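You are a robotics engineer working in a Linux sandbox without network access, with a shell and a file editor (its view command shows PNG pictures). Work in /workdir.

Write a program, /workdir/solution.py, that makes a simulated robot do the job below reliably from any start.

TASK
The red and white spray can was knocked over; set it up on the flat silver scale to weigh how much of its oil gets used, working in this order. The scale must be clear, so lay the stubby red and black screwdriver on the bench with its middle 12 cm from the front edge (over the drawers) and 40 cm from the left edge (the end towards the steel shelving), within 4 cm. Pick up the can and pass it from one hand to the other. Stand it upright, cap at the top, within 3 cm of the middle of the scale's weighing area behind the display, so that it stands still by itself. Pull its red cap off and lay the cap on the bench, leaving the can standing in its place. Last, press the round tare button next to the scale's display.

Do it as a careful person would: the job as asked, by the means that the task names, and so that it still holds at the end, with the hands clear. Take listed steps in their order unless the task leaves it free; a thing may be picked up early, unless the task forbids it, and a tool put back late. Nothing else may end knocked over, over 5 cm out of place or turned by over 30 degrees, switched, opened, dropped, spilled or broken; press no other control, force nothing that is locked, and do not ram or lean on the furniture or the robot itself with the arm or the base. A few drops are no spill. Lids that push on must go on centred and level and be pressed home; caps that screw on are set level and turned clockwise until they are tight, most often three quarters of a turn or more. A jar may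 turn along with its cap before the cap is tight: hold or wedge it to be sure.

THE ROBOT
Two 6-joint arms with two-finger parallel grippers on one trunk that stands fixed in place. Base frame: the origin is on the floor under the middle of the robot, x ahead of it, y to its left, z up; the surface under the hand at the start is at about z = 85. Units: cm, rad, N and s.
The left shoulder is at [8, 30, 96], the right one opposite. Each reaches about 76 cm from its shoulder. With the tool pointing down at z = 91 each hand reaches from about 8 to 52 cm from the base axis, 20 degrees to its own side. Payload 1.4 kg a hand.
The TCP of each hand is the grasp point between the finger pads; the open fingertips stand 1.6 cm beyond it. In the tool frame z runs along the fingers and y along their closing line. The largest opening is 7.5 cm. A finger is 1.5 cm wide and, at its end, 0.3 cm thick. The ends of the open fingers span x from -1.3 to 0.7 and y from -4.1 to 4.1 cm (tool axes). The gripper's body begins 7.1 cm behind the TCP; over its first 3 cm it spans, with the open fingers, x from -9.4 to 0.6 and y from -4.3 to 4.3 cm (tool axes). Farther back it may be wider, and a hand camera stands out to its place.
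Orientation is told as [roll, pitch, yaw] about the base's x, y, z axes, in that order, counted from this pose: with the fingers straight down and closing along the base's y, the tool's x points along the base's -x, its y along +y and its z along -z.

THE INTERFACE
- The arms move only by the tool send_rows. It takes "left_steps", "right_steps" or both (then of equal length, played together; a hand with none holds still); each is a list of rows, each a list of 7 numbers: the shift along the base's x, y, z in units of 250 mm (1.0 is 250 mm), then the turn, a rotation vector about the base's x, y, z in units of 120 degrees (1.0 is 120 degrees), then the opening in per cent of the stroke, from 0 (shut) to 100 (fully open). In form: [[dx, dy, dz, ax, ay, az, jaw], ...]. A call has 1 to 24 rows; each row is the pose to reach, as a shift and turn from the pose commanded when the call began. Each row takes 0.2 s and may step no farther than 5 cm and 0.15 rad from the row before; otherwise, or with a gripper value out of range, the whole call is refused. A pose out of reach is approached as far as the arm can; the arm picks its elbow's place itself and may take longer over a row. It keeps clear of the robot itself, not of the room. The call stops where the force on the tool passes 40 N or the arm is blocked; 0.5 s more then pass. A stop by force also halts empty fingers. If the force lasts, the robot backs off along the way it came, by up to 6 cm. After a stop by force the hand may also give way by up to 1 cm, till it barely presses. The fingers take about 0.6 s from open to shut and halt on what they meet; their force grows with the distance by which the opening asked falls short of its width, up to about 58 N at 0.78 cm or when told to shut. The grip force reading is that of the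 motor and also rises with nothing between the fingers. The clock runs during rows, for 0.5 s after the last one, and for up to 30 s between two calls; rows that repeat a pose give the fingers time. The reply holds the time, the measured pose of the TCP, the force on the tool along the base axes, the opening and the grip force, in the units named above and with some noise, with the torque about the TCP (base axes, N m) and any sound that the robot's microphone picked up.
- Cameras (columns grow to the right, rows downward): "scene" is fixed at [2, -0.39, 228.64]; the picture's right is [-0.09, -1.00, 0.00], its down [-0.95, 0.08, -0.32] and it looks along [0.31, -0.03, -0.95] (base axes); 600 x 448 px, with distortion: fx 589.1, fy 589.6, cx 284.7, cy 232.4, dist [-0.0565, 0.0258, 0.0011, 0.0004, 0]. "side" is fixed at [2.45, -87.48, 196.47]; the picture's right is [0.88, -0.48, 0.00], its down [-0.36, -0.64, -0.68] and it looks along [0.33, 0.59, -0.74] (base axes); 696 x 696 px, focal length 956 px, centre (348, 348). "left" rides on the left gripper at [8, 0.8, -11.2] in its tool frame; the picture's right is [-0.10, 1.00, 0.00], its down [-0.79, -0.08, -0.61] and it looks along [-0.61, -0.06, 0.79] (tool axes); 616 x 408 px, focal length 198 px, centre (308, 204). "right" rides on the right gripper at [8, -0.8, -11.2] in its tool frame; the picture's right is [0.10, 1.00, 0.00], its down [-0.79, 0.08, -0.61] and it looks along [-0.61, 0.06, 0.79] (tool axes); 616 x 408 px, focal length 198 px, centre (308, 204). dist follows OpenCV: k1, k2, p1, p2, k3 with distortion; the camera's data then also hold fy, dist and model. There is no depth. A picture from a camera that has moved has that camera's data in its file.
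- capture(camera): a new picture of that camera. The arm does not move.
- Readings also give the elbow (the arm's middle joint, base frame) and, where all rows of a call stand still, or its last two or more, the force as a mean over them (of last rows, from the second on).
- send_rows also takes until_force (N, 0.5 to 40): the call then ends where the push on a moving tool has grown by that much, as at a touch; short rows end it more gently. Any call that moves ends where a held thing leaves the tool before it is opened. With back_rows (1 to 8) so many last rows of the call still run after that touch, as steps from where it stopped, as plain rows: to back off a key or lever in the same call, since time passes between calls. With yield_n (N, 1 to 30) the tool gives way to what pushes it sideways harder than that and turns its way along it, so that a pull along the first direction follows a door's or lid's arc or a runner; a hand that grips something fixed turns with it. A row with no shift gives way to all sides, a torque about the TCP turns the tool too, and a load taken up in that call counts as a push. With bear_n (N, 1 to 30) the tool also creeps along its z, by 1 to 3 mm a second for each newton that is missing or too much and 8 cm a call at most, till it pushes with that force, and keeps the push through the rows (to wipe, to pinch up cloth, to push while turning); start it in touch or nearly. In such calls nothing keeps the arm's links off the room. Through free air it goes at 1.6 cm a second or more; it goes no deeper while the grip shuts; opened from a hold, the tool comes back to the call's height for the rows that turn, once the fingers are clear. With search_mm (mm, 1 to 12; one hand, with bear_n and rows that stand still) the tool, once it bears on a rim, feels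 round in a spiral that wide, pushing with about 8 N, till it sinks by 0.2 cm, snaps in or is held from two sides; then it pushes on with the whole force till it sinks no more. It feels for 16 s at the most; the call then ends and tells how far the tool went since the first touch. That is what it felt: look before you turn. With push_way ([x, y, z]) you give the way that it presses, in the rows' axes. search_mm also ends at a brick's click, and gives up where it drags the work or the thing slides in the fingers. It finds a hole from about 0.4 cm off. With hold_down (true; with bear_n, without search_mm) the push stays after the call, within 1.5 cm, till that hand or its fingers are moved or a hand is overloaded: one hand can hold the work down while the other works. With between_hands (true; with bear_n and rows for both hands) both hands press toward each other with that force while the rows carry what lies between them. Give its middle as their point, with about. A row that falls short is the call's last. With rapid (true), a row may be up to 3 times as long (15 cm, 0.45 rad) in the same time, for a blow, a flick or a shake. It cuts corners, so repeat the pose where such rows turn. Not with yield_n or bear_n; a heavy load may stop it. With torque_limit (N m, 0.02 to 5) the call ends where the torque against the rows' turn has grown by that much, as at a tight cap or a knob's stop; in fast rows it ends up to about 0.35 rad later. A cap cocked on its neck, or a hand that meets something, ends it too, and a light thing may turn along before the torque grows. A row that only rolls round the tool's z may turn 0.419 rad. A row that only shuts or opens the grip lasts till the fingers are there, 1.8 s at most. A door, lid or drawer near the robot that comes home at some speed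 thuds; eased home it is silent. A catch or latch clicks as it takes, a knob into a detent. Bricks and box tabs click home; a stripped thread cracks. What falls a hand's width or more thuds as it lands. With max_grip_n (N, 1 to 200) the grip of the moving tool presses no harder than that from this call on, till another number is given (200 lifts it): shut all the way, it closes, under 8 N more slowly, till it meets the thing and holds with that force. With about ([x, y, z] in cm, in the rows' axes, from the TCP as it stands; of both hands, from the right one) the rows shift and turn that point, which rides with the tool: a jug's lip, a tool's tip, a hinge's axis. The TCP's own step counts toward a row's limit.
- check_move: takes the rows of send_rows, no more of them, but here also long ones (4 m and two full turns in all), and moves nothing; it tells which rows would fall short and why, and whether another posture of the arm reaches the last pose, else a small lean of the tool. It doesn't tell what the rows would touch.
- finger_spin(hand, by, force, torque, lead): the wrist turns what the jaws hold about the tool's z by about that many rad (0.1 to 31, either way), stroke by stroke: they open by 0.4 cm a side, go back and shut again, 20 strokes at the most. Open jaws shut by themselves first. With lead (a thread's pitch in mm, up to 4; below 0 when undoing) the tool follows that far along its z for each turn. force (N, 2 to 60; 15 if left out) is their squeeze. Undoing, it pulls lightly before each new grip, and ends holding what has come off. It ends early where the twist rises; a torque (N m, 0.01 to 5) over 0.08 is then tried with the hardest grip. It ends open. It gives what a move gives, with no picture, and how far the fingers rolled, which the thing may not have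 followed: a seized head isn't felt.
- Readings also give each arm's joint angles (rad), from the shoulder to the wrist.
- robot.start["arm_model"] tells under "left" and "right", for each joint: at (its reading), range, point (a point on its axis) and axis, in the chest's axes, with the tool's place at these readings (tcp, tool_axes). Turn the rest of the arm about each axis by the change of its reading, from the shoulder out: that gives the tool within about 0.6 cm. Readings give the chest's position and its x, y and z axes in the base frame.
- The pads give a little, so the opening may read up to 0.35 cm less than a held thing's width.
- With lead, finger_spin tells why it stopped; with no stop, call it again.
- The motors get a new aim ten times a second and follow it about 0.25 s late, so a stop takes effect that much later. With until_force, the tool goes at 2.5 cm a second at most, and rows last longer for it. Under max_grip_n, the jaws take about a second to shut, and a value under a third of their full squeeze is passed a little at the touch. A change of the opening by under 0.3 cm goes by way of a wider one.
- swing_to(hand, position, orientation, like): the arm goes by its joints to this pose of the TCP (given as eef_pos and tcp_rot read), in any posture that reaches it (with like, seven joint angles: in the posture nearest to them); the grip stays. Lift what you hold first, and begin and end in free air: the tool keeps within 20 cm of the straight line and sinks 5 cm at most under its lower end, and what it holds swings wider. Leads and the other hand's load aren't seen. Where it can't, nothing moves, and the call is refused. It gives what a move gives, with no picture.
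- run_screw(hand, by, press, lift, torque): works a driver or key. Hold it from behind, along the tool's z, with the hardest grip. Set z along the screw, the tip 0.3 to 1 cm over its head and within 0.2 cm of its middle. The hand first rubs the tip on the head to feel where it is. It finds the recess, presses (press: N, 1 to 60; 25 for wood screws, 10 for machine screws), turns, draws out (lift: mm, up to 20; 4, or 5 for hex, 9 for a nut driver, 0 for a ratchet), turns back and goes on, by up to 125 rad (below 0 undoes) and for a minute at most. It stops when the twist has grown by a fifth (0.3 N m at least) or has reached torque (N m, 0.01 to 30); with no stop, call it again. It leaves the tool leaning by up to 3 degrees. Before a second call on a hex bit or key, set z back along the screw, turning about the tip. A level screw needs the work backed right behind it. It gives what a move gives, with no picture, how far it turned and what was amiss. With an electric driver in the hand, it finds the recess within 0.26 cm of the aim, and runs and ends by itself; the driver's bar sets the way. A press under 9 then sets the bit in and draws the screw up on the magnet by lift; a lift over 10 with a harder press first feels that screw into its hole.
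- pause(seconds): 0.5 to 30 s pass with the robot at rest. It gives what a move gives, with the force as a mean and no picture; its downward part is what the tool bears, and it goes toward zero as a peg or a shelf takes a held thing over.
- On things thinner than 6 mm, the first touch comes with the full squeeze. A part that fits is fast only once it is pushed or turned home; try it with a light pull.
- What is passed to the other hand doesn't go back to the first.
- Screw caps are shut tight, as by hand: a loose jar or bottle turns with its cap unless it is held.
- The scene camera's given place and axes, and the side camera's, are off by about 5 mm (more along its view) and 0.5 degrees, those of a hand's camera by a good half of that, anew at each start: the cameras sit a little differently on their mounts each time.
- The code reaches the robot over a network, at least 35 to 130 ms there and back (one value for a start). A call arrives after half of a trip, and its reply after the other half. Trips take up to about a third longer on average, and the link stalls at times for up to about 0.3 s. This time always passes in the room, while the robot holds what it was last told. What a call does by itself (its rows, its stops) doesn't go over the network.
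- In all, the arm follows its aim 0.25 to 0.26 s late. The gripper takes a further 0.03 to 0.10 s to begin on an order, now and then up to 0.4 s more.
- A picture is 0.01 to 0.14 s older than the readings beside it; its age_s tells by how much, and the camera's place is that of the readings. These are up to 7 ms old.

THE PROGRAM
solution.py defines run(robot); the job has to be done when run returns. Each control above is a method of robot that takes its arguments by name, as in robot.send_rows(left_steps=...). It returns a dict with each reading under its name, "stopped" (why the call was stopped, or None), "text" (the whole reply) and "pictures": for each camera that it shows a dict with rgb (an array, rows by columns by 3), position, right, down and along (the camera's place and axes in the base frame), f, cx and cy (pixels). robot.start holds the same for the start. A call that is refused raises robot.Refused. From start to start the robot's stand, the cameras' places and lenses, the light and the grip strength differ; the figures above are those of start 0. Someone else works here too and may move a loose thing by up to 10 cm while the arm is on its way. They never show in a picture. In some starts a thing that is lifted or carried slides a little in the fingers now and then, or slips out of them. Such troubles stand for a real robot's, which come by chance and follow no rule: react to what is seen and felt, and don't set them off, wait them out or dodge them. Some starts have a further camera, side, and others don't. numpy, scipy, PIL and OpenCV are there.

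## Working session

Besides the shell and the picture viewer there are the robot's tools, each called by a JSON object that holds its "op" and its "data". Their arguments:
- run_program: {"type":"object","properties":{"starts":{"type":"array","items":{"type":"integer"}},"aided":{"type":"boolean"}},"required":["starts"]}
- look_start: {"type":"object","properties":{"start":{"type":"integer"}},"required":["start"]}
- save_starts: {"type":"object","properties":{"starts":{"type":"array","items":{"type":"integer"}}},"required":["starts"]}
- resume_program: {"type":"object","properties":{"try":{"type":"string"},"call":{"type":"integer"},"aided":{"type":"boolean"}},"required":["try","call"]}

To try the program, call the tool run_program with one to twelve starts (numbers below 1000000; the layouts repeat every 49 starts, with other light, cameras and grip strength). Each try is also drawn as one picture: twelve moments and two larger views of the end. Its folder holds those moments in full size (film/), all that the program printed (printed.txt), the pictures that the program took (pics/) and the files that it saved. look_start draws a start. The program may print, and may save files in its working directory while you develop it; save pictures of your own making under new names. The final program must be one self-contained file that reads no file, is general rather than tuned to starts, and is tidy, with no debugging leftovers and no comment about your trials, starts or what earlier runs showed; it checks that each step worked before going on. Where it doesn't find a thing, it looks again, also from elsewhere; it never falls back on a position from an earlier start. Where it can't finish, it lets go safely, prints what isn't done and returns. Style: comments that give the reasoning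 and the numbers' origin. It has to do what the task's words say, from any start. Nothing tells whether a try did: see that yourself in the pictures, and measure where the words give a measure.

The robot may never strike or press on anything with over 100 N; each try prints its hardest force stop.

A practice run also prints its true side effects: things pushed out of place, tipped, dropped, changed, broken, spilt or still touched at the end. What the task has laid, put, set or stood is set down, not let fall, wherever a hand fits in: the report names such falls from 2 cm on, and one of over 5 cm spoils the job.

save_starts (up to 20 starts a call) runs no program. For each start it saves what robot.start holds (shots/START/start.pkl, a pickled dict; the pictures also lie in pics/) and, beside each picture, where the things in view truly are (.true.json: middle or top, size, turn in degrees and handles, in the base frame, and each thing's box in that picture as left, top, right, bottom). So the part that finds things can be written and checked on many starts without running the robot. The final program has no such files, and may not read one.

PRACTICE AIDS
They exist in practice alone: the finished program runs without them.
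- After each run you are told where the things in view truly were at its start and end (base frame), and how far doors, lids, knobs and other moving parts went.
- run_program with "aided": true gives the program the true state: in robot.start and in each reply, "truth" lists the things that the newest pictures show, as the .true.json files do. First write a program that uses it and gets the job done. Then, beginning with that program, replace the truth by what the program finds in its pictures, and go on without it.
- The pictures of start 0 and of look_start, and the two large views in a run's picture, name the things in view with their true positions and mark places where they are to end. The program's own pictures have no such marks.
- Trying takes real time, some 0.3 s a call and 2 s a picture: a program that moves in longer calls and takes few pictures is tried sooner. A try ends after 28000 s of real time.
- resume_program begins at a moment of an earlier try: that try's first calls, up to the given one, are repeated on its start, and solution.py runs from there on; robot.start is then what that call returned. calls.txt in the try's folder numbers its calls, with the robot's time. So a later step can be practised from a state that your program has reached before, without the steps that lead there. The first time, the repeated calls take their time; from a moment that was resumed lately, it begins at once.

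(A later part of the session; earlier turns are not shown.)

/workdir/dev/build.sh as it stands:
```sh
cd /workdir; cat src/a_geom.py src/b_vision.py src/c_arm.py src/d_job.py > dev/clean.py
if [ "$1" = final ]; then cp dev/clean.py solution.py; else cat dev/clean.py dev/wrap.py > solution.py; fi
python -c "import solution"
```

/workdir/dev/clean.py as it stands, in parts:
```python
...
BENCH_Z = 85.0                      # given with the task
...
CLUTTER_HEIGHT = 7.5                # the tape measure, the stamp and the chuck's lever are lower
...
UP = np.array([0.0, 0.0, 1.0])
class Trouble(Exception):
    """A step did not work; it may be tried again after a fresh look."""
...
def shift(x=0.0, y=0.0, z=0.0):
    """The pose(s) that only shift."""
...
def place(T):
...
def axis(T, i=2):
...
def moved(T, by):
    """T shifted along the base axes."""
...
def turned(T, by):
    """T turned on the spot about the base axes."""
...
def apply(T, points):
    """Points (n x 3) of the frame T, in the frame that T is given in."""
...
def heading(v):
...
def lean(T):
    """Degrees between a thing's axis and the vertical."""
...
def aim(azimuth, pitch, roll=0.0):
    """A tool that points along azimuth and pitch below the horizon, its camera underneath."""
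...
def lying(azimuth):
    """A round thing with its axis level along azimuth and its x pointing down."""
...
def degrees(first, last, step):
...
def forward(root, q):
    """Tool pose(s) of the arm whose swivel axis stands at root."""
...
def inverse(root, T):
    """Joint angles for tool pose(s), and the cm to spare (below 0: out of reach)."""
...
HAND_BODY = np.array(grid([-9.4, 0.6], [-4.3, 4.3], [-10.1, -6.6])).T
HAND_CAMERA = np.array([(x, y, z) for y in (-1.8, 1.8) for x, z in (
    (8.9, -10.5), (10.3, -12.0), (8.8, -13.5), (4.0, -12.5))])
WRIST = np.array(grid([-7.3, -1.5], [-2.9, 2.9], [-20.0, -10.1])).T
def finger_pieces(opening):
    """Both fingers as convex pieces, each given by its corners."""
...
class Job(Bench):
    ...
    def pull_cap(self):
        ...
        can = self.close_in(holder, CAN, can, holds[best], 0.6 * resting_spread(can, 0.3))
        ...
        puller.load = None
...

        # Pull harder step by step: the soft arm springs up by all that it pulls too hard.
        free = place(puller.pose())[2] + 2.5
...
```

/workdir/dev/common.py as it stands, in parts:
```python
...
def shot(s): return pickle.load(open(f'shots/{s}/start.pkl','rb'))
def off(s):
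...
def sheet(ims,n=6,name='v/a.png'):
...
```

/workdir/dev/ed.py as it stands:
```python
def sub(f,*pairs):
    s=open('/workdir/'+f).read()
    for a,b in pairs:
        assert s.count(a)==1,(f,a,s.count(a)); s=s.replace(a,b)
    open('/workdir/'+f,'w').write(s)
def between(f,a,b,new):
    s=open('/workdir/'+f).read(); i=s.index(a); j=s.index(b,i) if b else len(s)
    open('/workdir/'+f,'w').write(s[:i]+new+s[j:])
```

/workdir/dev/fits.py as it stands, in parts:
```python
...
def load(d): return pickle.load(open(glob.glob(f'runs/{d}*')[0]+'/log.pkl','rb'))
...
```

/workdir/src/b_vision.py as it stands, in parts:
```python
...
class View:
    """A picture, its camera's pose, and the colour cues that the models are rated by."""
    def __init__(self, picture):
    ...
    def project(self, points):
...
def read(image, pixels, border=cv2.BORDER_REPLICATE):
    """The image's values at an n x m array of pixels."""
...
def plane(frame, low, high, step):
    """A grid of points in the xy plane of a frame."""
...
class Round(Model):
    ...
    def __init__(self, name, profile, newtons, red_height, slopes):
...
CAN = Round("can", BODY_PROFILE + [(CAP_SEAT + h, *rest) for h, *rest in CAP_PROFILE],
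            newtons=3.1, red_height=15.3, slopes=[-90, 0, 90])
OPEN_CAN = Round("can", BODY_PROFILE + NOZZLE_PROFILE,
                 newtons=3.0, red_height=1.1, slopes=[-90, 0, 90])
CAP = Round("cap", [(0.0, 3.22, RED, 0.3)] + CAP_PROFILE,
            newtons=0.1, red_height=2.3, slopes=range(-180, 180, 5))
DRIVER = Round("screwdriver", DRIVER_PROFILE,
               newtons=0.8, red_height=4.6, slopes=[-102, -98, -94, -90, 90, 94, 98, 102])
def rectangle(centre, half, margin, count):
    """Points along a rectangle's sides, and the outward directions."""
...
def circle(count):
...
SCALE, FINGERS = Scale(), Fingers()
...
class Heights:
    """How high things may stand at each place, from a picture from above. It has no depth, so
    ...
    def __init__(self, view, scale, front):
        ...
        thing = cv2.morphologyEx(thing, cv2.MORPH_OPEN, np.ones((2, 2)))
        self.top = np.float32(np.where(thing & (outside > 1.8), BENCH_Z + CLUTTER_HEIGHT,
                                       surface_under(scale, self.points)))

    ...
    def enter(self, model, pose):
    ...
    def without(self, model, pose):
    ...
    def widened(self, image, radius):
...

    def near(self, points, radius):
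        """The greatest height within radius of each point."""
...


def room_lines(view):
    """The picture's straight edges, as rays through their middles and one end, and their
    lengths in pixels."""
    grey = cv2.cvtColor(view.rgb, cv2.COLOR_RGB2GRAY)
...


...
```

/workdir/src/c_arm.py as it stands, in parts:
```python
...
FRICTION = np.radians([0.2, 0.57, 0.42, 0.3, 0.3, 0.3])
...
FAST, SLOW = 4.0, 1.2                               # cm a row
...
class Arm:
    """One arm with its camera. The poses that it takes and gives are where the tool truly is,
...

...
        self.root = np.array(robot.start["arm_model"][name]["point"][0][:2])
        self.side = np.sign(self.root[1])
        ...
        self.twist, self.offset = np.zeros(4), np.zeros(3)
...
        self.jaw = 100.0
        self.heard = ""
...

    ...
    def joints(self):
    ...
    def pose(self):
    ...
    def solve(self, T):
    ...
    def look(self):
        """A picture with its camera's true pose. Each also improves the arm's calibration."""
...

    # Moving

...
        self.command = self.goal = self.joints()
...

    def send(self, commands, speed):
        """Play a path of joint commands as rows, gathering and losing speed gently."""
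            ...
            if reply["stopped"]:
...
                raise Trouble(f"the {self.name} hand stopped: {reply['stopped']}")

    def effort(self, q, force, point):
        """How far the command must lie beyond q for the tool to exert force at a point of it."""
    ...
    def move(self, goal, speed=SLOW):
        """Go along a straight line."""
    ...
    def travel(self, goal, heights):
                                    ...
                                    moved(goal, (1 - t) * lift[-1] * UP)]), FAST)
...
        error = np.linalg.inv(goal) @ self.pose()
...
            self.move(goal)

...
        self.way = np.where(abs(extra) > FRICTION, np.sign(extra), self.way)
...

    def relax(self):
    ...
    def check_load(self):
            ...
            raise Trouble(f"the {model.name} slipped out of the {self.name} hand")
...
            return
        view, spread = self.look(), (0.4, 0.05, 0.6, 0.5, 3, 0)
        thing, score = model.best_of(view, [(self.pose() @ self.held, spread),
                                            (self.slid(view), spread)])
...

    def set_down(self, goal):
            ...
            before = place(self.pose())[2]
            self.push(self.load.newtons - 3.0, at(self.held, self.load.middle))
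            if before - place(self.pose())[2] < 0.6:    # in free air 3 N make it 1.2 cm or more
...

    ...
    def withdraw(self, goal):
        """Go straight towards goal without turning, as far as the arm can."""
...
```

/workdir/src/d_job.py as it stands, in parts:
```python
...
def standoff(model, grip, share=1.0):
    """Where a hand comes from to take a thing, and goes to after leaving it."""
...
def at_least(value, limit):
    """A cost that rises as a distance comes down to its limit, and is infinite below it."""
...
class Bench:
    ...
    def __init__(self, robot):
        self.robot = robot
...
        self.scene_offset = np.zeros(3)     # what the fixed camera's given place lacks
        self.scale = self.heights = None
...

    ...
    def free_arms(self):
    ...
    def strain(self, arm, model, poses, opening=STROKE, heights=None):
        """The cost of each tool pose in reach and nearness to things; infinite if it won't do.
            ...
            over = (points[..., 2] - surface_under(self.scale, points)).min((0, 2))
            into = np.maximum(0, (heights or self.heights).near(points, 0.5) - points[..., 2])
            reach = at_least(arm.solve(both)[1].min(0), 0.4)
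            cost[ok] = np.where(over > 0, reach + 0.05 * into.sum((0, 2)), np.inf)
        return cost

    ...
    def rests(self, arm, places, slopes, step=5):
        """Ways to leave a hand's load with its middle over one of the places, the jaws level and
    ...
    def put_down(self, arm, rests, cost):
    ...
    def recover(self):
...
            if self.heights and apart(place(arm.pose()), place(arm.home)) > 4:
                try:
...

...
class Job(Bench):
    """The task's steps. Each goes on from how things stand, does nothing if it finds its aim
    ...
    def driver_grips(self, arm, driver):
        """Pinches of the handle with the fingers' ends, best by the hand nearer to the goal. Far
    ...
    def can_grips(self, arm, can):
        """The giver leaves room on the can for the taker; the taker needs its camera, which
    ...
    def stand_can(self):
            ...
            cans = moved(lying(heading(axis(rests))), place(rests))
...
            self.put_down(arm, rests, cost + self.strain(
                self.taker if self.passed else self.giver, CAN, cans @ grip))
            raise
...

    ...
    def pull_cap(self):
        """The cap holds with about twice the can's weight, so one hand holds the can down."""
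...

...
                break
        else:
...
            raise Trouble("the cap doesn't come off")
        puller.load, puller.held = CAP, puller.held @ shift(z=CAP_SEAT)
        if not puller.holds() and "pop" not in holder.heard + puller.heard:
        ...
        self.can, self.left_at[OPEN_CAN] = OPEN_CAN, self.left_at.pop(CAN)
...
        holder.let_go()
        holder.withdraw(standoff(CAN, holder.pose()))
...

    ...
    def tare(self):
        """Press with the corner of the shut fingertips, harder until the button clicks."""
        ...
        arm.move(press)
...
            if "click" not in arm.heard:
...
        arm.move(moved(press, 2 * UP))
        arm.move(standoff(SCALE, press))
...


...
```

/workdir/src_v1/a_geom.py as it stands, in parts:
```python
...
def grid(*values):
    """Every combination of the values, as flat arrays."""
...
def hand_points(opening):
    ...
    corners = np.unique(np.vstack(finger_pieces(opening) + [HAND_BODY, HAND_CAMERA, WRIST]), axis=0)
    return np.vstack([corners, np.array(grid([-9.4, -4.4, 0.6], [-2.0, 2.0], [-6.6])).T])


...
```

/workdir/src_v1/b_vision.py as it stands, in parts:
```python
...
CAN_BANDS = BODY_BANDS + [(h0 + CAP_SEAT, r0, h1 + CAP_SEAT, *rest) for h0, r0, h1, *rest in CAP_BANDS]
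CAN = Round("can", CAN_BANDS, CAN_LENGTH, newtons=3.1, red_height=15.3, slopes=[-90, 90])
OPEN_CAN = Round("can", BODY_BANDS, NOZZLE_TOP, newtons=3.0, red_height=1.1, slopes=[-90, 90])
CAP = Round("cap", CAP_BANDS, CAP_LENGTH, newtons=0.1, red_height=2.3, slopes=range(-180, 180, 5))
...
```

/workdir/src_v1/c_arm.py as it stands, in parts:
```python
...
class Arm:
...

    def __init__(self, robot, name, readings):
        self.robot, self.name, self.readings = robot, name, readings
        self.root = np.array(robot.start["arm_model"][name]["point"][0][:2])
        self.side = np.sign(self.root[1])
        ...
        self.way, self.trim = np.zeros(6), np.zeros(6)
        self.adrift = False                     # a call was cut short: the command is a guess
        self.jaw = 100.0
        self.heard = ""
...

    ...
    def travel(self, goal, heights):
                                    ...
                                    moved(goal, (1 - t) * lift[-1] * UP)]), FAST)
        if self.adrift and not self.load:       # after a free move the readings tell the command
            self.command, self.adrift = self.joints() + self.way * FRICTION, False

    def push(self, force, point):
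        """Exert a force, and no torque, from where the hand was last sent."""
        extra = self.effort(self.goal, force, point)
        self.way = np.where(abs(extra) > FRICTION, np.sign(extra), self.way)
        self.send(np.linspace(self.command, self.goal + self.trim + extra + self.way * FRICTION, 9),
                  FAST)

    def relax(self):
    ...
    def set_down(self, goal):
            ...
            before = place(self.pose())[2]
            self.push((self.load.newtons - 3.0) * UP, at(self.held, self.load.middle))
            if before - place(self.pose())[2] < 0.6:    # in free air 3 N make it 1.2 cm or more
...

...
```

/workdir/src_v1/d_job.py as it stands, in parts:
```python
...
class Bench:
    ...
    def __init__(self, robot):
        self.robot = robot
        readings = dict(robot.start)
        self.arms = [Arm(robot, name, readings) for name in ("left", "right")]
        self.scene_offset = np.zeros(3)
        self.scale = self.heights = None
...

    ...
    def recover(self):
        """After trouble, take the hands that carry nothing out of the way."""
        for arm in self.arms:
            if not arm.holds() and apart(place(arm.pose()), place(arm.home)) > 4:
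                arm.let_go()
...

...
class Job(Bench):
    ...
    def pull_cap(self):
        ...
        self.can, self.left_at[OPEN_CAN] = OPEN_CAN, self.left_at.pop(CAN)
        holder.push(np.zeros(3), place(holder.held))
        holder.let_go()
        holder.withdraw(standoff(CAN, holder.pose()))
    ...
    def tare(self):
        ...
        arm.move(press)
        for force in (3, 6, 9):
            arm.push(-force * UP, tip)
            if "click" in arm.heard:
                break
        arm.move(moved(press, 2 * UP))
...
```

View /workdir/v/a.png

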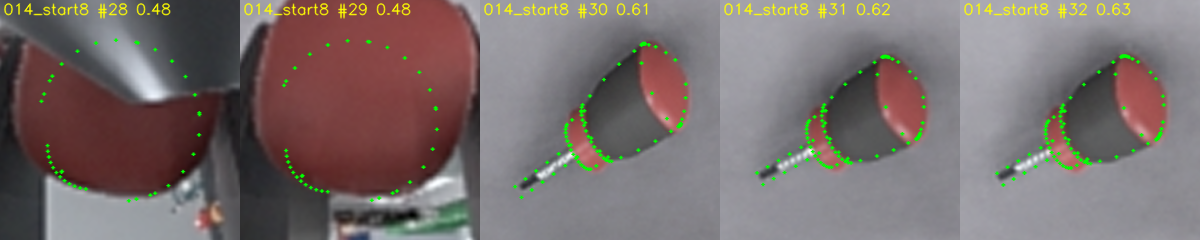

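```bash
cd /workdir; cat > /tmp/e.py <<'EOF'
exec(open('/workdir/dev/ed.py').read())
sub('src/c_arm.py',
('''        self.adrift = False                     # a call was cut short: the command is a guess
''',''),
('''    def __init__(self, robot, name, readings):
        self.robot, self.name, self.readings = robot, name, readings
''','''    def __init__(self, robot, name, readings, both):
        self.robot, self.name = robot, name
        self.readings, self.both = readings, both       # the two arms share these
'''),
('''        self.command = self.goal = self.joints()
        self.way, self.trim = np.zeros(6), np.zeros(6)
        self.jaw''','''        self.start_afresh()
        self.jaw'''),
('''    # Moving

''','''    # Moving

    def start_afresh(self):
        """Rows count from the robot's last command. At the start and after a stop of either
        arm, that is the measured pose."""
        self.command = self.goal = self.joints()
        self.way = np.zeros(6)      # the way that each joint last turned, -1 to 1
        self.trim = np.zeros(6)     # what the commands were found to lack hereabouts

'''),
('''                self.command = self.goal = self.joints()
                self.adrift = True
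''','''                for arm in self.both:
                    arm.start_afresh()
'''),
('''        if self.adrift and not self.load:       # after a free move the readings tell the command
            self.command, self.adrift = self.joints() + self.way * FRICTION, False
''','''        # In free air the hand arrives within 0.4 cm, unless a stop has left the command in doubt.
        error = np.linalg.inv(goal) @ self.pose()
        if np.linalg.norm(place(error)) > 0.7 or lean(error) > 2:
            self.command = self.command + self.joints() - self.goal
            self.move(goal)
'''),
('''    def push(self, force, point):
        """Exert a force, and no torque, from where the hand was last sent."""
        extra = self.effort(self.goal, force, point)
        self.way = np.where(abs(extra) > FRICTION, np.sign(extra), self.way)
        self.send(np.linspace(self.command, self.goal + self.trim + extra + self.way * FRICTION, 9),
                  FAST)
''','''    def push(self, newtons, point, twist=0.0):
        """Pull up (or, below 0, press down) with a point of the tool, from where the hand was
        last sent, turned by twist about the vertical."""
        q = inverse(self.root, turned(forward(self.root, self.goal), twist * UP))[0]
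        extra = self.effort(q, newtons * UP, point)
        self.way = np.where(abs(extra) > FRICTION, np.sign(extra), self.way)
        self.send(np.linspace(self.command, q + self.trim + extra + self.way * FRICTION, 9), FAST)
'''),
('''            self.push((self.load.newtons - 3.0) * UP, at''','''            self.push(self.load.newtons - 3.0, at'''),
('''        view, spread = self.look(), (0.4, 0.05, 0.6, 0.5, 3, 0)
''','''        if model is DRIVER:     # the camera sees only its butt
            return
        view, spread = self.look(), (0.4, 0.05, 0.6, 0.5, 3, 0)
'''),
)
sub('src/b_vision.py',
('newtons=3.1, red_height=15.3, slopes=[-90, 90]','newtons=3.1, red_height=15.3, slopes=[-90, 0, 90]'),
('newtons=3.0, red_height=1.1, slopes=[-90, 90]','newtons=3.0, red_height=1.1, slopes=[-90, 0, 90]'))
sub('src/d_job.py',
('''        readings = dict(robot.start)
        self.arms = [Arm(robot, name, readings) for name in ("left", "right")]
''','''        readings, self.arms = dict(robot.start), []
        self.arms += [Arm(robot, name, readings, self.arms) for name in ("left", "right")]
'''),
('''        """After trouble, take the hands that carry nothing out of the way."""
        for arm in self.free_arms():
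''','''        """After trouble, take the hands that carry nothing out of the way. Each has two tries,
        since a slip may be reported only by stopping the call after it."""
        for arm in self.free_arms() * 2:
'''),
('''            self.put_down(arm, rests, cost + self.strain(
''','''            cost[lean(rests) < 45] = np.inf
            self.put_down(arm, rests, cost + self.strain(
'''),
('''        for force in (3, 6, 9):
            if "click" not in arm.heard:
                arm.push(-force * UP, tip)
''','''        for newtons in (4.5, 7.5):
            if "click" not in arm.heard:
                arm.push(-newtons, tip)
'''),
)
between('src/d_job.py','        # Pull harder step by step','        puller.load, puller.held = CAP','''        # Wiggle it, which loosens it, and pull harder only step by step: the soft arm springs up
        # by about 1 cm a newton. Beyond 9 N it lags so far that the robot takes it to be blocked.
        seated = puller.pose()
        for newtons, twist in ((4, 4), (5, -4), (6, 6), (7, -6), (8, 8), (8, -10), (8, 12)):
            holder.push(-min(newtons + 1, 7), place(holder.held))
            puller.push(newtons, place(puller.held), np.radians(twist))
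            if place(puller.pose())[2] > place(seated)[2] + 2.5:
                break
        else:
            for arm in (puller, holder):
                arm.push(0, place(arm.held))
            raise Trouble("the cap doesn't come off")
''')
sub('src/d_job.py',
('''        holder.push(np.zeros(3), place(holder.held))
''','''        puller.withdraw(moved(seated, 6 * UP))      # well clear of the nozzle
        holder.push(0, place(holder.held))
'''))
EOF
python /tmp/e.py; python - <<'EOF'
import json
T=json.load(open('/workdir/shots/0/pics/000_scene.true.json'))['things']
for t in T: print({k:v for k,v in t.items() if k not in('box',)})
EOF
W=150 sh dev/tr.sh 014_start6 'FIT.*screw|TROUB|jaws 0' 0 50
```

```text
{'name': 'stubby screwdriver', 'centre': [57.8, 0.0, 88.4], 'size': [9.5, 3.6, 3.3], 'yaw': -90.0, 'tilt': 0, 'foot_top_z': [86.8, 90.1], 'handles': [[57.8, 2.6, 88.4]]}
{'name': 'loading bench', 'top': [63.5, -2.5, 85.0], 'size': [120.0, 58.0], 'yaw': -90.0}
{'name': 'penetrating oil can', 'centre': [59.4, -32.6, 88.3], 'size': [6.6, 6.6, 16.2], 'yaw': -150.0, 'tilt': 90, 'foot_top_z': [83.6, 93.0]}
{'name': 'parts scale pan', 'top': [59.8, 0.0, 86.8], 'size': [14.6, 14.0], 'yaw': -90.0}
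{'name': 'parts scale tare button', 'centre': [49.4, -5.5, 86.9], 'handles': [[49.4, -5.5, 87.1]], 'moves': 'slides', 'axis': [0.0, 0.0, -1.0], 'now': -0.0, 'shut_open': [0.0, 0.2]}
{'name': 'oilstone', 'centre': [46.2, -33.2, 86.2], 'size': [10.0, 2.5, 2.5], 'yaw': -1.0, 'tilt': 0, 'foot_top_z': [85.0, 87.5]}
{'name': 'sponge', 'centre': [55.0, 40.0, 86.6], 'corners': [[58.0, 35.5, 85.3], [58.0, 44.5, 85.3], [52.0, 44.5, 85.3], [52.0, 35.5, 87.9]], 'top_z': 88.2}
{'name': 'tool drawer', 'centre': [50.1, 26.0, 72.1], 'handles': [[30.9, 26.0, 73.5]], 'moves': 'slides', 'axis': [-1.0, 0.0, 0.0], 'now': 0.0, 'shut_open': [0.0, 38.0]}
{'name': 'clamp drawer', 'centre': [50.1, -31.0, 72.1], 'handles': [[30.9, -31.0, 73.5]], 'moves': 'slides', 'axis': [-1.0, 0.0, 0.0], 'now': 0.0, 'shut_open': [0.0, 38.0]}
{'name': 'tape measure', 'centre': [54.0, -15.0, 88.3], 'size': [7.2, 3.2, 6.7], 'yaw': -90.0, 'tilt': 1, 'foot_top_z': [85.0, 91.7]}
{'name': 'chuck lever', 'centre': [63.9, 15.1, 89.6], 'handles': [[63.2, 14.7, 90.3]], 'moves': 'turns', 'axis': [0.0, 0.0, 1.0], 'pivot': [74.0, 21.0, 85.0], 'now': 90.3, 'shut_open': [0.0, 100.0]}
{'name': 'aluminium offcut', 'centre': [66.0, 48.9, 85.8], 'size': [2.2, 2.2, 0.8], 'yaw': -90.0, 'tilt': 0, 'foot_top_z': [85.4, 86.2]}
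{'name': 'left chuck jaw', 'centre': [71.8, 24.8, 91.1], 'moves': 'slides', 'axis': [0.5, -0.87, 0.0], 'now': 0.79, 'shut_open': [0.0, 1.0]}
{'name': 'aluminium offcut', 'centre': [64.2, 52.0, 86.1], 'size': [2.2, 2.2, 1.4], 'yaw': -90.0, 'tilt': 0, 'foot_top_z': [85.4, 86.8]}
{'name': 'scrap tin', 'centre': [66.0, 51.0, 88.0], 'size': [9.6, 9.4, 6.0], 'yaw': -90.0, 'tilt': 0, 'foot_top_z': [85.0, 91.0]}
{'name': 'lid', 'centre': [62.9, -38.9, 88.3], 'size': [6.6, 6.6, 4.6], 'yaw': -150.0, 'tilt': 90, 'foot_top_z': [83.6, 93.0]}
 19 FIT#5 screwdriver 0.55 [62.8 -0.3 88.5] az-92 p-0 search tilt 0 est-true [-0.15 -0.01 0.1 ]
 21 FIT#6 screwdriver 0.62 [63.3 -0.6 88.1] az-93 p2 moved [ 0.38 -0.36 -0.59] tilt 0 est-true [ 0.23 -0.37 -0.49]
 24 FIT#7 screwdriver 0.55 [56.3 1.9 88.5] az-86 p1 moved [-6.44 2.53 0.58] tilt 22 est-true [0.19 0.26 0.08]
 24 TROUBLE the screwdriver is not where it was
 29 FIT#10 screwdriver 0.51 [56.1 1.6 88.5] az-86 p-0 search tilt 22 est-true [ 0.03 -0.01 0.1 ]
 31 FIT#11 screwdriver 0.59 [56.2 1.5 88.3] az-87 p2 moved [ 0.07 -0.1 -0.35] tilt 22 est-true [ 0.1 -0.11 -0.25]
 34 FIT#12 screwdriver 0.49 [56.2 1.4 88.1] az-83 p3 moved [ 0.31 -0.15 -0.29] tilt 22 est-true [ 0.41 -0.25 -0.54]
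 37 l jaws 0.0 3.46 53.2 [56.3 -0.2 88.4] az-79 p40
 39 FIT#13 screwdriver 0.57 [55.9 3.2 91.7] az-87 p3 moved [ 0.02 -0.29 0.05] tilt 22 est-true [ 0.17 -0.12 -0.14]
 41 FIT#14 screwdriver 0.58 [46.8 19.8 90.2] az-55 p2 moved [0. 0.04 0.19] tilt 18 est-true [ 0.45 0.17 -0.01]
```

```bash
cd /workdir; sh dev/build.sh; cat > dev/t13.py <<'EOF'
# clearance of the chosen screwdriver grips to the true clutter, for displaced drivers
exec(open('dev/fits.py').read().split("if __name__")[0])
def job(s):
    S=shot(s); o=off(s)
    class R: start=S
    j=Job(R); j.scale=shift(*(o+[58,0,86.8])); j.front=shift(*(o+[33,0,85])); j.goal=o+[45,20,85]
    j.heights=Heights(View(S['pictures']['scene']),j.scale,j.front); j.giver,j.taker=j.arms[::-1]
    return j,o
def dense(opening):
    ps=finger_pieces(opening)+[HAND_BODY,HAND_CAMERA,WRIST]; r=np.random.default_rng(0)
    return np.vstack([np.vstack([p,r.dirichlet([.25]*len(p),150)@p]) for p in ps])
def cyl(P,c,r,top): 
    a=np.linalg.norm(P[:,:2]-c,axis=1)-r; b=P[:,2]-top
    return (np.hypot(np.maximum(a,0),np.maximum(b,0))+np.minimum(np.maximum(a,b),0)).min()
def box(P,c,h,top):
    d=np.c_[abs(P[:,:2]-c)-h,P[:,2]-top]; return (np.linalg.norm(np.maximum(d,0),axis=1)+np.minimum(d.max(1),0)).min()
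def clear(P):
    return dict(knob=cyl(P,[63.2,14.7],1.0,92.3),chuck=min(cyl(P,[74,21],9.5,89.5),cyl(P,[74,21],6,92.5)),tape=box(P,[54,-15],[1.6,3.6],91.7),stone=box(P,[46.2,-33.2],[5,1.25],87.5),stamp=cyl(P,[66,-41.5],2,92))
runs={0:'014_start5',1:'014_start1',2:'014_start7',3:'014_start8',4:'014_start9'}
def job2(s):
    j,o=job(s); L=load(runs[s]); pic=[c[2]['pictures']['scene'] for c in L['calls'] if c[0]=='capture' and 'scene' in c[2]['pictures']][1]
    j.heights=Heights(View(pic),j.scale,j.front); return j,o
if __name__=='__main__':
  H=dense(6.4)
  for s in range(5):
    j,o=job2(s)
    for d in [(0,0),(4,0),(7,0),(6,4),(6,-4),(0,5),(0,-6),(-5,4),(-5,-5)]:
        T=moved(lying(-np.pi/2)@shift(z=-4.75),o+[57.8+d[0],d[1],88.5]); others=j.heights.without(DRIVER,T)
        best=None
        for arm in j.arms:
            g,c=j.driver_grips(arm,T); c=c+j.strain(arm,DRIVER,T@g,6.4,others)+20*axis(T@g,1)[:,2]**2
            if best is None or c.min()<best[0]: best=(c.min(),arm,T@g[c.argmin()])
        c,arm,G=best
        P=np.vstack([apply(standoff(DRIVER,G,t),H) for t in (0,.3,.6,1)])-o; k=min(clear(P).items(),key=lambda x:x[1])
        print(s,d,'%s c%.1f az%.0f p%.0f'%(arm.name[0],c,np.degrees(heading(axis(G))),lean(G)-90),'%s %.1f'%k,'!!' if k[1]<1 else '')
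EOF
time python dev/t13.py
```

```text
0 (0, 0) l c3.4 az-80 p38 knob 3.8 
0 (4, 0) l c4.3 az-75 p33 knob 2.0 
0 (7, 0) l c5.8 az-67 p33 knob 0.7 !!
0 (6, 4) l c5.1 az-70 p33 knob 0.8 !!
0 (6, -4) l c5.9 az-67 p33 knob 2.1 
0 (0, 5) l c3.4 az-80 p40 knob 0.4 !!
0 (0, -6) l c3.7 az-80 p35 knob 4.8 
0 (-5, 4) l c2.7 az-82 p48 knob 4.7 
0 (-5, -5) l c2.9 az-82 p42 tape 7.9 
1 (0, 0) l c5.7 az-70 p33 knob 3.2 
1 (4, 0) l c10.0 az-50 p33 knob 2.4 
1 (7, 0) l cinf az-130 p30 chuck -3.6 !!
1 (6, 4) l c11.3 az-50 p33 knob -0.1 !!
1 (6, -4) r c12.1 az53 p33 tape -1.6 !!
1 (0, 5) l c5.0 az-72 p33 knob 0.2 !!
1 (0, -6) r c6.5 az68 p38 tape -1.4 !!
1 (-5, 4) l c3.8 az-80 p38 knob 4.6 
1 (-5, -5) l c4.3 az-77 p33 tape 7.6 
2 (0, 0) l c4.2 az-77 p33 knob 3.2 
2 (4, 0) l c6.4 az-65 p33 knob 2.2 
2 (7, 0) r c7.3 az68 p35 tape 0.9 !!
2 (6, 4) l c6.8 az-65 p33 knob 0.3 !!
2 (6, -4) r c6.7 az70 p35 tape 1.0 !!
2 (0, 5) l c3.8 az-80 p35 knob 0.1 !!
2 (0, -6) r c4.6 az75 p45 tape -1.1 !!
2 (-5, 4) l c3.1 az-82 p42 knob 4.5 
2 (-5, -5) r c3.6 az83 p55 tape 0.9 !!
3 (0, 0) l c2.7 az-82 p42 knob 4.2 
3 (4, 0) l c3.3 az-77 p38 knob 1.5 
3 (7, 0) l c4.3 az-77 p33 knob 0.4 !!
3 (6, 4) l c3.6 az-77 p38 chuck 1.3 
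3 (6, -4) l c4.2 az-72 p33 knob 0.7 !!
3 (0, 5) l c2.6 az-82 p48 knob 1.3 
3 (0, -6) l c3.0 az-82 p40 knob 4.0 
3 (-5, 4) l c2.3 az-85 p52 knob 5.0 
3 (-5, -5) l c2.5 az-85 p48 tape 7.7 
4 (0, 0) l c3.7 az-80 p35 knob 3.5 
4 (4, 0) l c5.0 az-72 p33 knob 2.0 
4 (7, 0) l c7.2 az-62 p33 knob 1.7 
4 (6, 4) l c6.0 az-70 p33 knob 0.8 !!
4 (6, -4) r c7.1 az68 p38 tape 0.3 !!
4 (0, 5) l c3.5 az-77 p40 knob 0.2 !!
4 (0, -6) l c4.2 az-77 p33 knob 5.5 
4 (-5, 4) l c2.9 az-82 p45 knob 4.6 
4 (-5, -5) l c3.2 az-82 p40 tape 7.9 
real	0m5.581s
user	0m5.123s
sys	0m0.367s
```

```bash
cd /workdir; cat > /tmp/e.py <<'EOF'
exec(open('/workdir/dev/ed.py').read())
sub('src/d_job.py',
('''            into = np.maximum(0, (heights or self.heights).near(points, 0.5) - points[..., 2])
            reach = at_least(arm.solve(both)[1].min(0), 0.4)
            cost[ok] = np.where(over > 0, reach + 0.05 * into.sum((0, 2)), np.inf)
''','''            cost[ok] = np.where(over > 0, at_least(arm.solve(both)[1].min(0), 0.4), np.inf)
            for margin, price in ((0.5, 0.4), (1.5, 0.3), (2.5, 0.1)):
                dip = np.maximum(0, (heights or self.heights).near(points, margin) - points[..., 2])
                cost[ok] += price * np.linalg.norm(dip.max(0), axis=1)
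'''))
EOF
python /tmp/e.py; sh dev/build.sh; python dev/t13.py | awk '{printf "%-50s", $0; if (NR%3==0) print ""}'
```

```text
0 (0, 0) l c3.4 az-80 p38 knob 3.8                0 (4, 0) l c4.3 az-75 p33 knob 2.0                0 (7, 0) l c5.9 az-65 p33 knob 1.2                
0 (6, 4) l c6.6 az-67 p38 knob 0.9 !!             0 (6, -4) l c5.9 az-67 p33 knob 2.1               0 (0, 5) l c3.5 az-80 p42 knob 0.5 !!             
0 (0, -6) l c3.7 az-80 p35 knob 4.8               0 (-5, 4) l c2.7 az-82 p48 knob 4.7               0 (-5, -5) l c2.9 az-82 p42 tape 7.9              
1 (0, 0) l c5.7 az-70 p33 knob 3.2                1 (4, 0) l c10.0 az-50 p33 knob 2.4               1 (7, 0) l cinf az-130 p30 chuck -3.6 !!          
1 (6, 4) l c12.6 az-50 p33 knob -0.1 !!           1 (6, -4) r c21.5 az50 p35 tape -1.6 !!           1 (0, 5) l c6.1 az-70 p35 knob 0.4 !!             
1 (0, -6) l c9.7 az-62 p33 tape 5.3               1 (-5, 4) l c3.8 az-80 p38 knob 4.6               1 (-5, -5) l c4.3 az-77 p33 tape 7.6              
2 (0, 0) l c4.2 az-77 p33 knob 3.2                2 (4, 0) l c6.4 az-65 p33 knob 2.2                2 (7, 0) l c10.6 az-50 p33 knob 2.3               
2 (6, 4) r c7.7 az60 p40 tape 1.6                 2 (6, -4) r c12.3 az50 p50 tape -0.4 !!           2 (0, 5) l c4.4 az-77 p38 knob 0.1 !!             
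2 (0, -6) r c5.8 az68 p58 tape 1.5                2 (-5, 4) l c3.1 az-82 p42 knob 4.5               2 (-5, -5) r c3.7 az80 p60 tape 2.1               
3 (0, 0) l c2.7 az-82 p42 knob 4.2                3 (4, 0) l c4.0 az-72 p40 knob 2.9                3 (7, 0) l c6.1 az-60 p42 knob 2.4                
3 (6, 4) l c4.8 az-75 p42 chuck 1.9               3 (6, -4) l c5.1 az-65 p38 knob 2.8               3 (0, 5) l c2.7 az-85 p50 knob 1.7                
3 (0, -6) l c3.0 az-82 p40 knob 4.0               3 (-5, 4) l c2.3 az-85 p52 knob 5.0               3 (-5, -5) l c2.5 az-85 p48 tape 7.7              
4 (0, 0) l c3.8 az-77 p38 knob 3.8                4 (4, 0) l c6.1 az-70 p35 knob 2.5                4 (7, 0) l c8.5 az-60 p33 knob 2.1                
4 (6, 4) l c9.2 az-67 p35 knob 0.7 !!             4 (6, -4) l c8.0 az-57 p33 knob 4.6               4 (0, 5) l c4.5 az-77 p40 knob 0.2 !!             
4 (0, -6) l c4.3 az-77 p33 knob 5.5               4 (-5, 4) l c2.9 az-82 p45 knob 4.6               4 (-5, -5) l c3.2 az-82 p40 tape 7.9              
```

```bash
cd /workdir; cat > /tmp/v.py <<'EOF'
exec(open('dev/t13.py').read().split("\nif __name__")[0])
ims=[]
for s in (0,2):
    j,o=job2(s); L=load(runs[s]); v=View([c[2]['pictures']['scene'] for c in L['calls'] if c[0]=='capture' and 'scene' in c[2]['pictures']][1])
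    P=plane(shift(*(o+[0,0,86.5])),(40,-28),(85,35),.1); im=read(v.rgb,v.project(P)).copy()
    m=np.uint8(j.heights.near(P,0)>88); cs=cv2.findContours(m,cv2.RETR_LIST,cv2.CHAIN_APPROX_NONE)[0]; cv2.drawContours(im,cs,-1,(255,0,255),1)
    f=lambda x,y:(int((y+28)*10),int((x-40)*10))
    cv2.circle(im,f(63.2,14.7),10,(0,255,0)); cv2.circle(im,f(74,21),95,(0,255,0)); cv2.rectangle(im,f(52.4,-18.6),f(55.6,-11.4),(0,255,0))
    ims.append(np.ascontiguousarray(im[::-1,::-1]))
sheet(ims,2)
EOF
python /tmp/v.py
```

```text
(no output)
```

View /workdir/v/a.png

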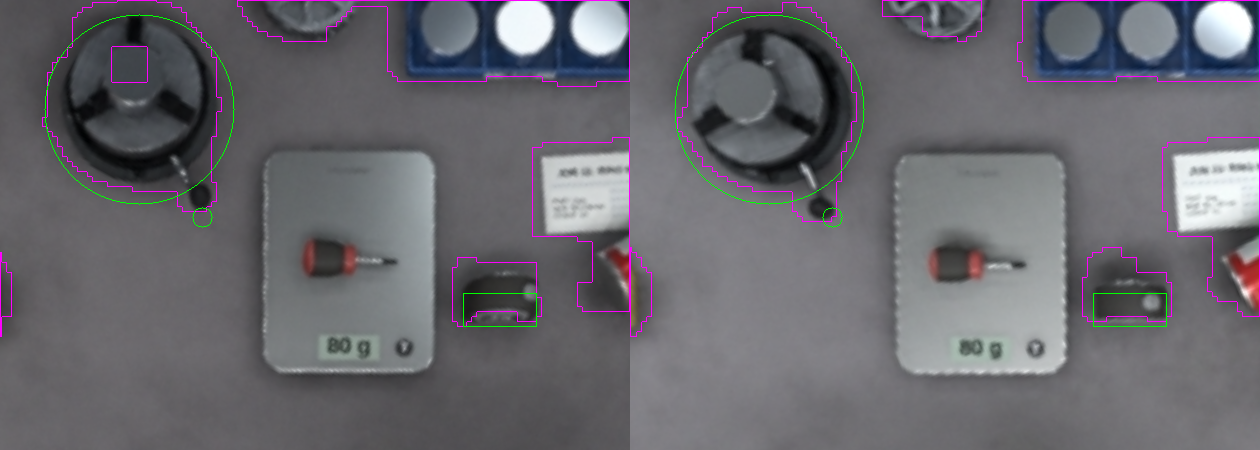

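```bash
cd /workdir; cat > /tmp/e.py <<'EOF'
exec(open('/workdir/dev/ed.py').read())
sub('src/b_vision.py',
('''        self.top = np.float32(np.where(thing & (outside > 1.8), BENCH_Z + CLUTTER_HEIGHT,
''','''        # What is 4 cm higher than this map's plane lies nearer to the camera than it seems.
        rays = self.points - place(view.pose)
        thing |= self.look_up(thing, self.points - 4 * rays / (rays[..., 2:] + 4))
        self.top = np.float32(np.where(thing & (outside > 1.8), BENCH_Z + CLUTTER_HEIGHT,
'''))
between('src/b_vision.py','    def near(self, points, radius):','\n\ndef room_lines','''    def look_up(self, image, points):
        index = np.clip(np.round((points[..., :2] - self.LOW) / self.STEP).astype(int),
                        0, np.array(image.shape) - 1)
        return image[index[..., 0], index[..., 1]]

    def near(self, points, radius):
        """The greatest height within radius of each point."""
        return self.look_up(self.widened(self.top, radius), points)
''')
EOF
python /tmp/e.py; sh dev/build.sh; python dev/t13.py | awk '{printf "%-46s", $0; if (NR%3==0) print ""}'
cat > dev/t14.py <<'EOF'
exec(open('dev/t13.py').read().split("\nif __name__")[0])
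def rep(tag,arm,m,G,o,op=7.5):
    P=np.vstack([apply(standoff(m,G,t),dense(op)) for t in (0,.3,.6,1)])-o; k=min(clear(P).items(),key=lambda x:x[1])
    return '%s %s az%.0f p%.0f sp%.1f %s %.1f%s |'%(tag,arm.name[0],np.degrees(heading(axis(G))),lean(G)-90,arm.solve(G)[1],*k,'!!' if k[1]<1 else '')
class Stop(Exception): pass
for s in range(5):
    j,o=job2(s); out=[]
    can=moved(lying(np.radians(-60))@shift(z=-8.1),o+[59.4,-32.6,88.3]); others=j.heights.without(CAN,can)
    others=others.without(DRIVER,moved(lying(-np.pi/2)@shift(z=-4.75),o+[57.8,0,88.5]))
    for d in [(0,0),(5,0),(0,7),(-3,-7)]:
        T=moved(can,[*d,0]); g,c=j.can_grips(j.giver,T); c=c+j.strain(j.giver,CAN,T@g,7.5,others)+20*axis(T@g,1)[:,2]**2
        out.append(rep('can%s c%.1f h%.0f'%(d,c.min(),g[c.argmin()][2,3]),j.giver,CAN,T@g[c.argmin()],o))
    print(s,*out); out=[]
    j.heights=others; up=shift(*(o+[59.8,0,86.8]))
    a=j.taker; a.load=CAN; a.held=np.linalg.inv(shift(z=10.6)@aim(0,np.radians(12))); r,c=j.rests(a,place(up)[None],[0.]); out.append(rep('stand',a,CAN,r[c.argmin()]@np.linalg.inv(a.held),o)); a.load=None
    j.left_at[CAN]=up; j.heights.enter(CAN,up)
    def ci(arm,m,t,g,sp):
        out.append(rep('pull',arm,m,t@g,o))
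        if arm is j.giver: raise Stop
        return t
    j.close_in=ci
    try: j.pull_cap()
    except Stop: pass
    j.park=lambda a:0
    for a in j.arms:
        def tr(G,h,a=a): out.append(rep('tare',a,SCALE,G@shift(x=-3*axis(G,0)[2],z=8),o,0)); raise Stop
        a.travel=tr
    try: j.tare()
    except Stop: pass
    print('  ',*out)
EOF
python dev/t14.py
```

```text
0 (0, 0) l c3.4 az-80 p38 knob 3.8            0 (4, 0) l c4.4 az-72 p33 knob 2.0            0 (7, 0) l c6.5 az-65 p33 knob 1.2            
0 (6, 4) l c6.6 az-67 p38 knob 0.9 !!         0 (6, -4) l c5.9 az-67 p33 knob 2.1           0 (0, 5) l c3.7 az-77 p42 knob 0.4 !!         
0 (0, -6) l c3.7 az-80 p35 knob 4.8           0 (-5, 4) l c2.7 az-82 p48 knob 4.7           0 (-5, -5) l c2.9 az-82 p42 tape 7.9          
1 (0, 0) l c5.7 az-70 p33 knob 3.2            1 (4, 0) l c10.0 az-50 p33 knob 2.4           1 (7, 0) l cinf az-130 p30 chuck -3.6 !!      
1 (6, 4) l c13.5 az-50 p33 knob -0.1 !!       1 (6, -4) r c21.5 az50 p35 tape -1.6 !!       1 (0, 5) l c6.8 az-70 p35 knob 0.4 !!         
1 (0, -6) l c9.7 az-62 p33 tape 5.3           1 (-5, 4) l c3.8 az-80 p38 knob 4.6           1 (-5, -5) l c4.3 az-77 p33 tape 7.6          
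2 (0, 0) l c4.2 az-77 p33 knob 3.2            2 (4, 0) l c6.4 az-65 p33 knob 2.2            2 (7, 0) l c10.8 az-50 p33 knob 2.3           
2 (6, 4) r c7.7 az60 p40 tape 1.6             2 (6, -4) r c12.3 az50 p50 tape -0.4 !!       2 (0, 5) l c5.0 az-75 p40 knob 0.2 !!         
2 (0, -6) r c5.8 az68 p58 tape 1.5            2 (-5, 4) l c3.1 az-82 p42 knob 4.5           2 (-5, -5) r c3.7 az80 p60 tape 2.1           
3 (0, 0) l c2.7 az-82 p42 knob 4.2            3 (4, 0) l c4.0 az-72 p42 knob 2.8            3 (7, 0) l c6.4 az-60 p42 knob 2.4            
3 (6, 4) r c5.9 az70 p45 tape 2.2             3 (6, -4) l c5.8 az-60 p38 knob 4.0           3 (0, 5) l c3.3 az-80 p50 knob 1.3            
3 (0, -6) l c3.0 az-82 p40 knob 4.0           3 (-5, 4) l c2.3 az-85 p52 knob 5.0           3 (-5, -5) l c2.5 az-85 p48 tape 7.7          
4 (0, 0) l c3.9 az-75 p40 knob 4.0            4 (4, 0) l c6.2 az-72 p35 knob 2.5            4 (7, 0) l c8.9 az-62 p33 knob 1.7            
4 (6, 4) l c9.2 az-67 p35 knob 0.7 !!         4 (6, -4) l c8.0 az-57 p33 knob 4.6           4 (0, 5) l c4.8 az-70 p45 knob 0.6 !!         
4 (0, -6) l c4.3 az-77 p33 knob 5.5           4 (-5, 4) l c2.9 az-82 p45 knob 4.6           4 (-5, -5) l c3.2 az-82 p40 tape 7.9          
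0 can(0, 0) c7.2 h4 r az-49 p65 sp4.0 stone 2.4 | can(5, 0) c12.3 h4 r az-36 p57 sp3.9 tape 1.2 | can(0, 7) c13.5 h4 r az-43 p59 sp5.4 tape 1.7 | can(-3, -7) c2.9 h4 r az-49 p65 sp7.0 stone 3.3 |
   stand l az-45 p12 sp10.7 knob 7.9 | pull l az-70 p5 sp6.0 knob 4.8 | pull r az55 p20 sp6.8 tape 5.6 | tare l az-40 p45 sp10.1 tape 5.5 |
1 can(0, 0) c8.2 h4 r az-43 p59 sp2.4 tape 1.5 | can(5, 0) c14.2 h4 r az-38 p46 sp3.1 tape -1.2!! | can(0, 7) c13.9 h4 r az-40 p52 sp4.5 tape 1.2 | can(-3, -7) c3.6 h4 r az-60 p50 sp4.4 stone 3.0 |
   stand l az-30 p12 sp6.5 knob 8.8 | pull l az-70 p5 sp4.2 knob 4.8 | pull r az55 p15 sp5.4 tape 4.3 | tare r az40 p50 sp10.9 tape 4.3 |
2 can(0, 0) c7.2 h4 r az-49 p65 sp3.9 stone 2.4 | can(5, 0) c12.3 h4 r az-36 p57 sp3.8 tape 1.2 | can(0, 7) c11.7 h4 r az-36 p57 sp8.8 tape 1.8 | can(-3, -7) c3.4 h4 r az-49 p65 sp5.4 stone 3.3 |
   stand l az-35 p12 sp7.8 knob 8.4 | pull l az-75 p5 sp5.8 knob 4.3 | pull r az50 p25 sp8.0 tape 7.1 | tare r az40 p50 sp11.6 tape 4.3 |
3 can(0, 0) c4.9 h4 r az-15 p76 sp6.1 stone 2.3 | can(5, 0) c12.0 h4 r az-31 p61 sp7.7 tape 2.4 | can(0, 7) c12.0 h4 r az-31 p61 sp9.4 tape 2.8 | can(-3, -7) c3.5 h4 r az-60 p75 sp5.4 stamp 3.5 |
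   stand l az-20 p12 sp10.4 tape 9.1 | pull l az-70 p5 sp7.3 knob 4.8 | pull r az55 p30 sp8.6 tape 8.3 | tare r az40 p55 sp11.2 tape 4.2 |
4 can(0, 0) c6.9 h4 r az-49 p65 sp4.2 stone 2.4 | can(5, 0) c12.3 h4 r az-36 p57 sp4.1 tape 1.2 | can(0, 7) c13.4 h4 r az-43 p59 sp6.5 tape 1.7 | can(-3, -7) c3.0 h4 r az-49 p65 sp6.5 stone 3.3 |
   stand l az-35 p12 sp10.6 knob 8.4 | pull l az-75 p5 sp5.9 knob 4.3 | pull r az50 p25 sp7.1 tape 7.1 | tare r az40 p50 sp12.3 tape 4.3 |
```

```bash
cd /workdir; cat > /tmp/e.py <<'EOF'
exec(open('/workdir/dev/ed.py').read())
sub('src/a_geom.py',
('''    return np.vstack([corners, np.array(grid([-9.4, -4.4, 0.6], [-2.0, 2.0], [-6.6])).T])
''','''    return np.vstack([corners, np.array(grid([-9.4, -4.4, 0.6], [-2.0, 2.0], [-6.6])).T,
                      np.array(grid([6.4], [-1.8, 1.8], [-13.0, -11.5])).T])
'''))
EOF
python /tmp/e.py; cp src/d_job.py /tmp/d0.py
for w in '((0.5, 0.4), (1.5, 0.3), (2.5, 0.1))' '((0.5, 0.2), (1.5, 0.15), (2.5, 0.1))' '((0.0, 0.3), (1.0, 0.15), (2.0, 0.05))'  '((0.5, 0.15), (2.0, 0.15), (3.5, 0.1))'; do echo "$w"; sed "s/((0.5, 0.4), (1.5, 0.3), (2.5, 0.1))/$w/" /tmp/d0.py > src/d_job.py; sh dev/build.sh; python dev/t13.py | awk '{v=$NF; if (v=="!!") v=$(NF-1); if (v<0.3) a++; if (v<1) b++} END{print "driver <0.3:",a,"<1:",b}'; python dev/t14.py | grep can | sed -E 's/can\([^)]*\) //g; s/ h4 r//g'; done; cp /tmp/d0.py src/d_job.py
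```

```text
((0.5, 0.4), (1.5, 0.3), (2.5, 0.1))
driver <0.3: 5 <1: 10
0 c7.2 az-49 p65 sp4.0 stone 2.4 | c12.3 az-36 p57 sp3.9 tape 1.2 | c13.5 az-43 p59 sp5.4 tape 1.7 | c2.9 az-49 p65 sp7.0 stone 3.3 |
1 c8.2 az-43 p59 sp2.4 tape 1.5 | c14.2 az-38 p46 sp3.1 tape -1.2!! | c13.9 az-40 p52 sp4.5 tape 1.2 | c3.7 az-40 p63 sp3.4 stone 3.2 |
2 c7.2 az-49 p65 sp3.9 stone 2.4 | c12.3 az-36 p57 sp3.8 tape 1.2 | c11.7 az-36 p57 sp8.8 tape 1.8 | c3.4 az-49 p65 sp5.4 stone 3.3 |
3 c4.9 az-15 p76 sp6.1 stone 2.3 | c12.0 az-31 p61 sp7.7 tape 2.4 | c12.0 az-31 p61 sp9.4 tape 2.8 | c3.5 az-60 p75 sp5.4 stamp 3.5 |
4 c6.9 az-49 p65 sp4.2 stone 2.4 | c12.3 az-36 p57 sp4.1 tape 1.2 | c13.4 az-43 p59 sp6.5 tape 1.7 | c3.0 az-49 p65 sp6.5 stone 3.3 |
((0.5, 0.2), (1.5, 0.15), (2.5, 0.1))
driver <0.3: 7 <1: 11
0 c6.1 az-34 p68 sp4.8 stone 2.3 | c8.8 az-36 p57 sp3.9 tape 1.2 | c9.3 az-43 p59 sp5.4 tape 1.7 | c2.9 az-49 p65 sp7.0 stone 3.3 |
1 c6.5 az-46 p54 sp3.5 tape 0.6!! | c10.5 az-43 p48 sp1.4 tape -1.1!! | c9.9 az-40 p52 sp4.5 tape 1.2 | c3.6 az-53 p55 sp4.6 stone 3.0 |
2 c6.0 az-53 p55 sp6.6 tape 0.3!! | c8.8 az-36 p57 sp3.8 tape 1.2 | c8.1 az-43 p59 sp7.0 tape 1.7 | c3.3 az-49 p65 sp5.4 stone 3.3 |
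3 c4.6 az-49 p65 sp7.5 stone 2.4 | c8.2 az-43 p59 sp7.1 tape 1.3 | c8.2 az-40 p63 sp8.1 tape 2.6 | c3.5 az-60 p75 sp5.4 stamp 3.5 |
4 c5.8 az-49 p65 sp4.2 stone 2.4 | c8.7 az-36 p57 sp4.1 tape 1.2 | c9.1 az-43 p59 sp6.5 tape 1.7 | c3.0 az-49 p65 sp6.5 stone 3.3 |
((0.0, 0.3), (1.0, 0.15), (2.0, 0.05))
driver <0.3: 6 <1: 11
0 c4.6 az-51 p60 sp4.9 tape 1.4 | c9.3 az-36 p57 sp3.9 tape 1.2 | c9.5 az-43 p59 sp5.4 tape 1.7 | c2.9 az-60 p60 sp6.5 stone 3.3 |
1 c6.0 az-46 p54 sp3.5 tape 0.6!! | c10.7 az-38 p46 sp3.1 tape -1.2!! | c9.9 az-48 p49 sp3.5 tape 0.8!! | c3.2 az-53 p55 sp4.6 stone 3.0 |
2 c4.5 az-51 p60 sp5.3 tape 1.4 | c9.3 az-36 p57 sp3.8 tape 1.2 | c8.5 az-46 p54 sp8.1 tape 1.2 | c3.0 az-60 p60 sp5.6 stone 3.3 |
3 c3.3 az-49 p65 sp7.5 stone 2.4 | c8.8 az-43 p59 sp7.1 tape 1.3 | c8.7 az-43 p59 sp8.7 tape 1.7 | c3.0 az-60 p65 sp7.4 stone 3.5 |
4 c4.5 az-51 p60 sp5.3 tape 1.4 | c9.2 az-36 p57 sp4.1 tape 1.2 | c9.5 az-40 p63 sp5.6 tape 2.6 | c2.9 az-49 p65 sp6.5 stone 3.3 |
((0.5, 0.15), (2.0, 0.15), (3.5, 0.1))
driver <0.3: 7 <1: 13
0 c6.5 az-51 p60 sp4.9 tape 1.4 | c8.3 az-36 p57 sp3.9 tape 1.2 | c9.4 az-43 p59 sp5.4 tape 1.7 | c3.2 az-60 p60 sp6.5 stone 3.3 |
1 c7.6 az-46 p54 sp3.5 tape 0.6!! | c10.0 az-43 p48 sp1.4 tape -1.1!! | c9.8 az-48 p49 sp3.5 tape 0.8!! | c3.8 az-51 p60 sp3.2 stone 3.2 |
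2 c6.3 az-60 p55 sp5.0 tape 0.1!! | c8.2 az-46 p54 sp3.4 tape 0.1!! | c7.6 az-43 p59 sp7.0 tape 1.7 | c3.6 az-60 p60 sp5.6 stone 3.3 |
3 c5.4 az-60 p60 sp7.0 tape 1.2 | c7.7 az-43 p59 sp7.1 tape 1.3 | c7.7 az-34 p68 sp7.5 tape 3.6 | c4.3 az-60 p75 sp5.4 stamp 3.5 |
4 c6.4 az-60 p55 sp4.7 tape 0.1!! | c8.3 az-36 p57 sp4.1 tape 1.2 | c9.3 az-54 p50 sp6.2 tape 0.8!! | c3.4 az-47 p69 sp5.0 stone 3.5 |
```

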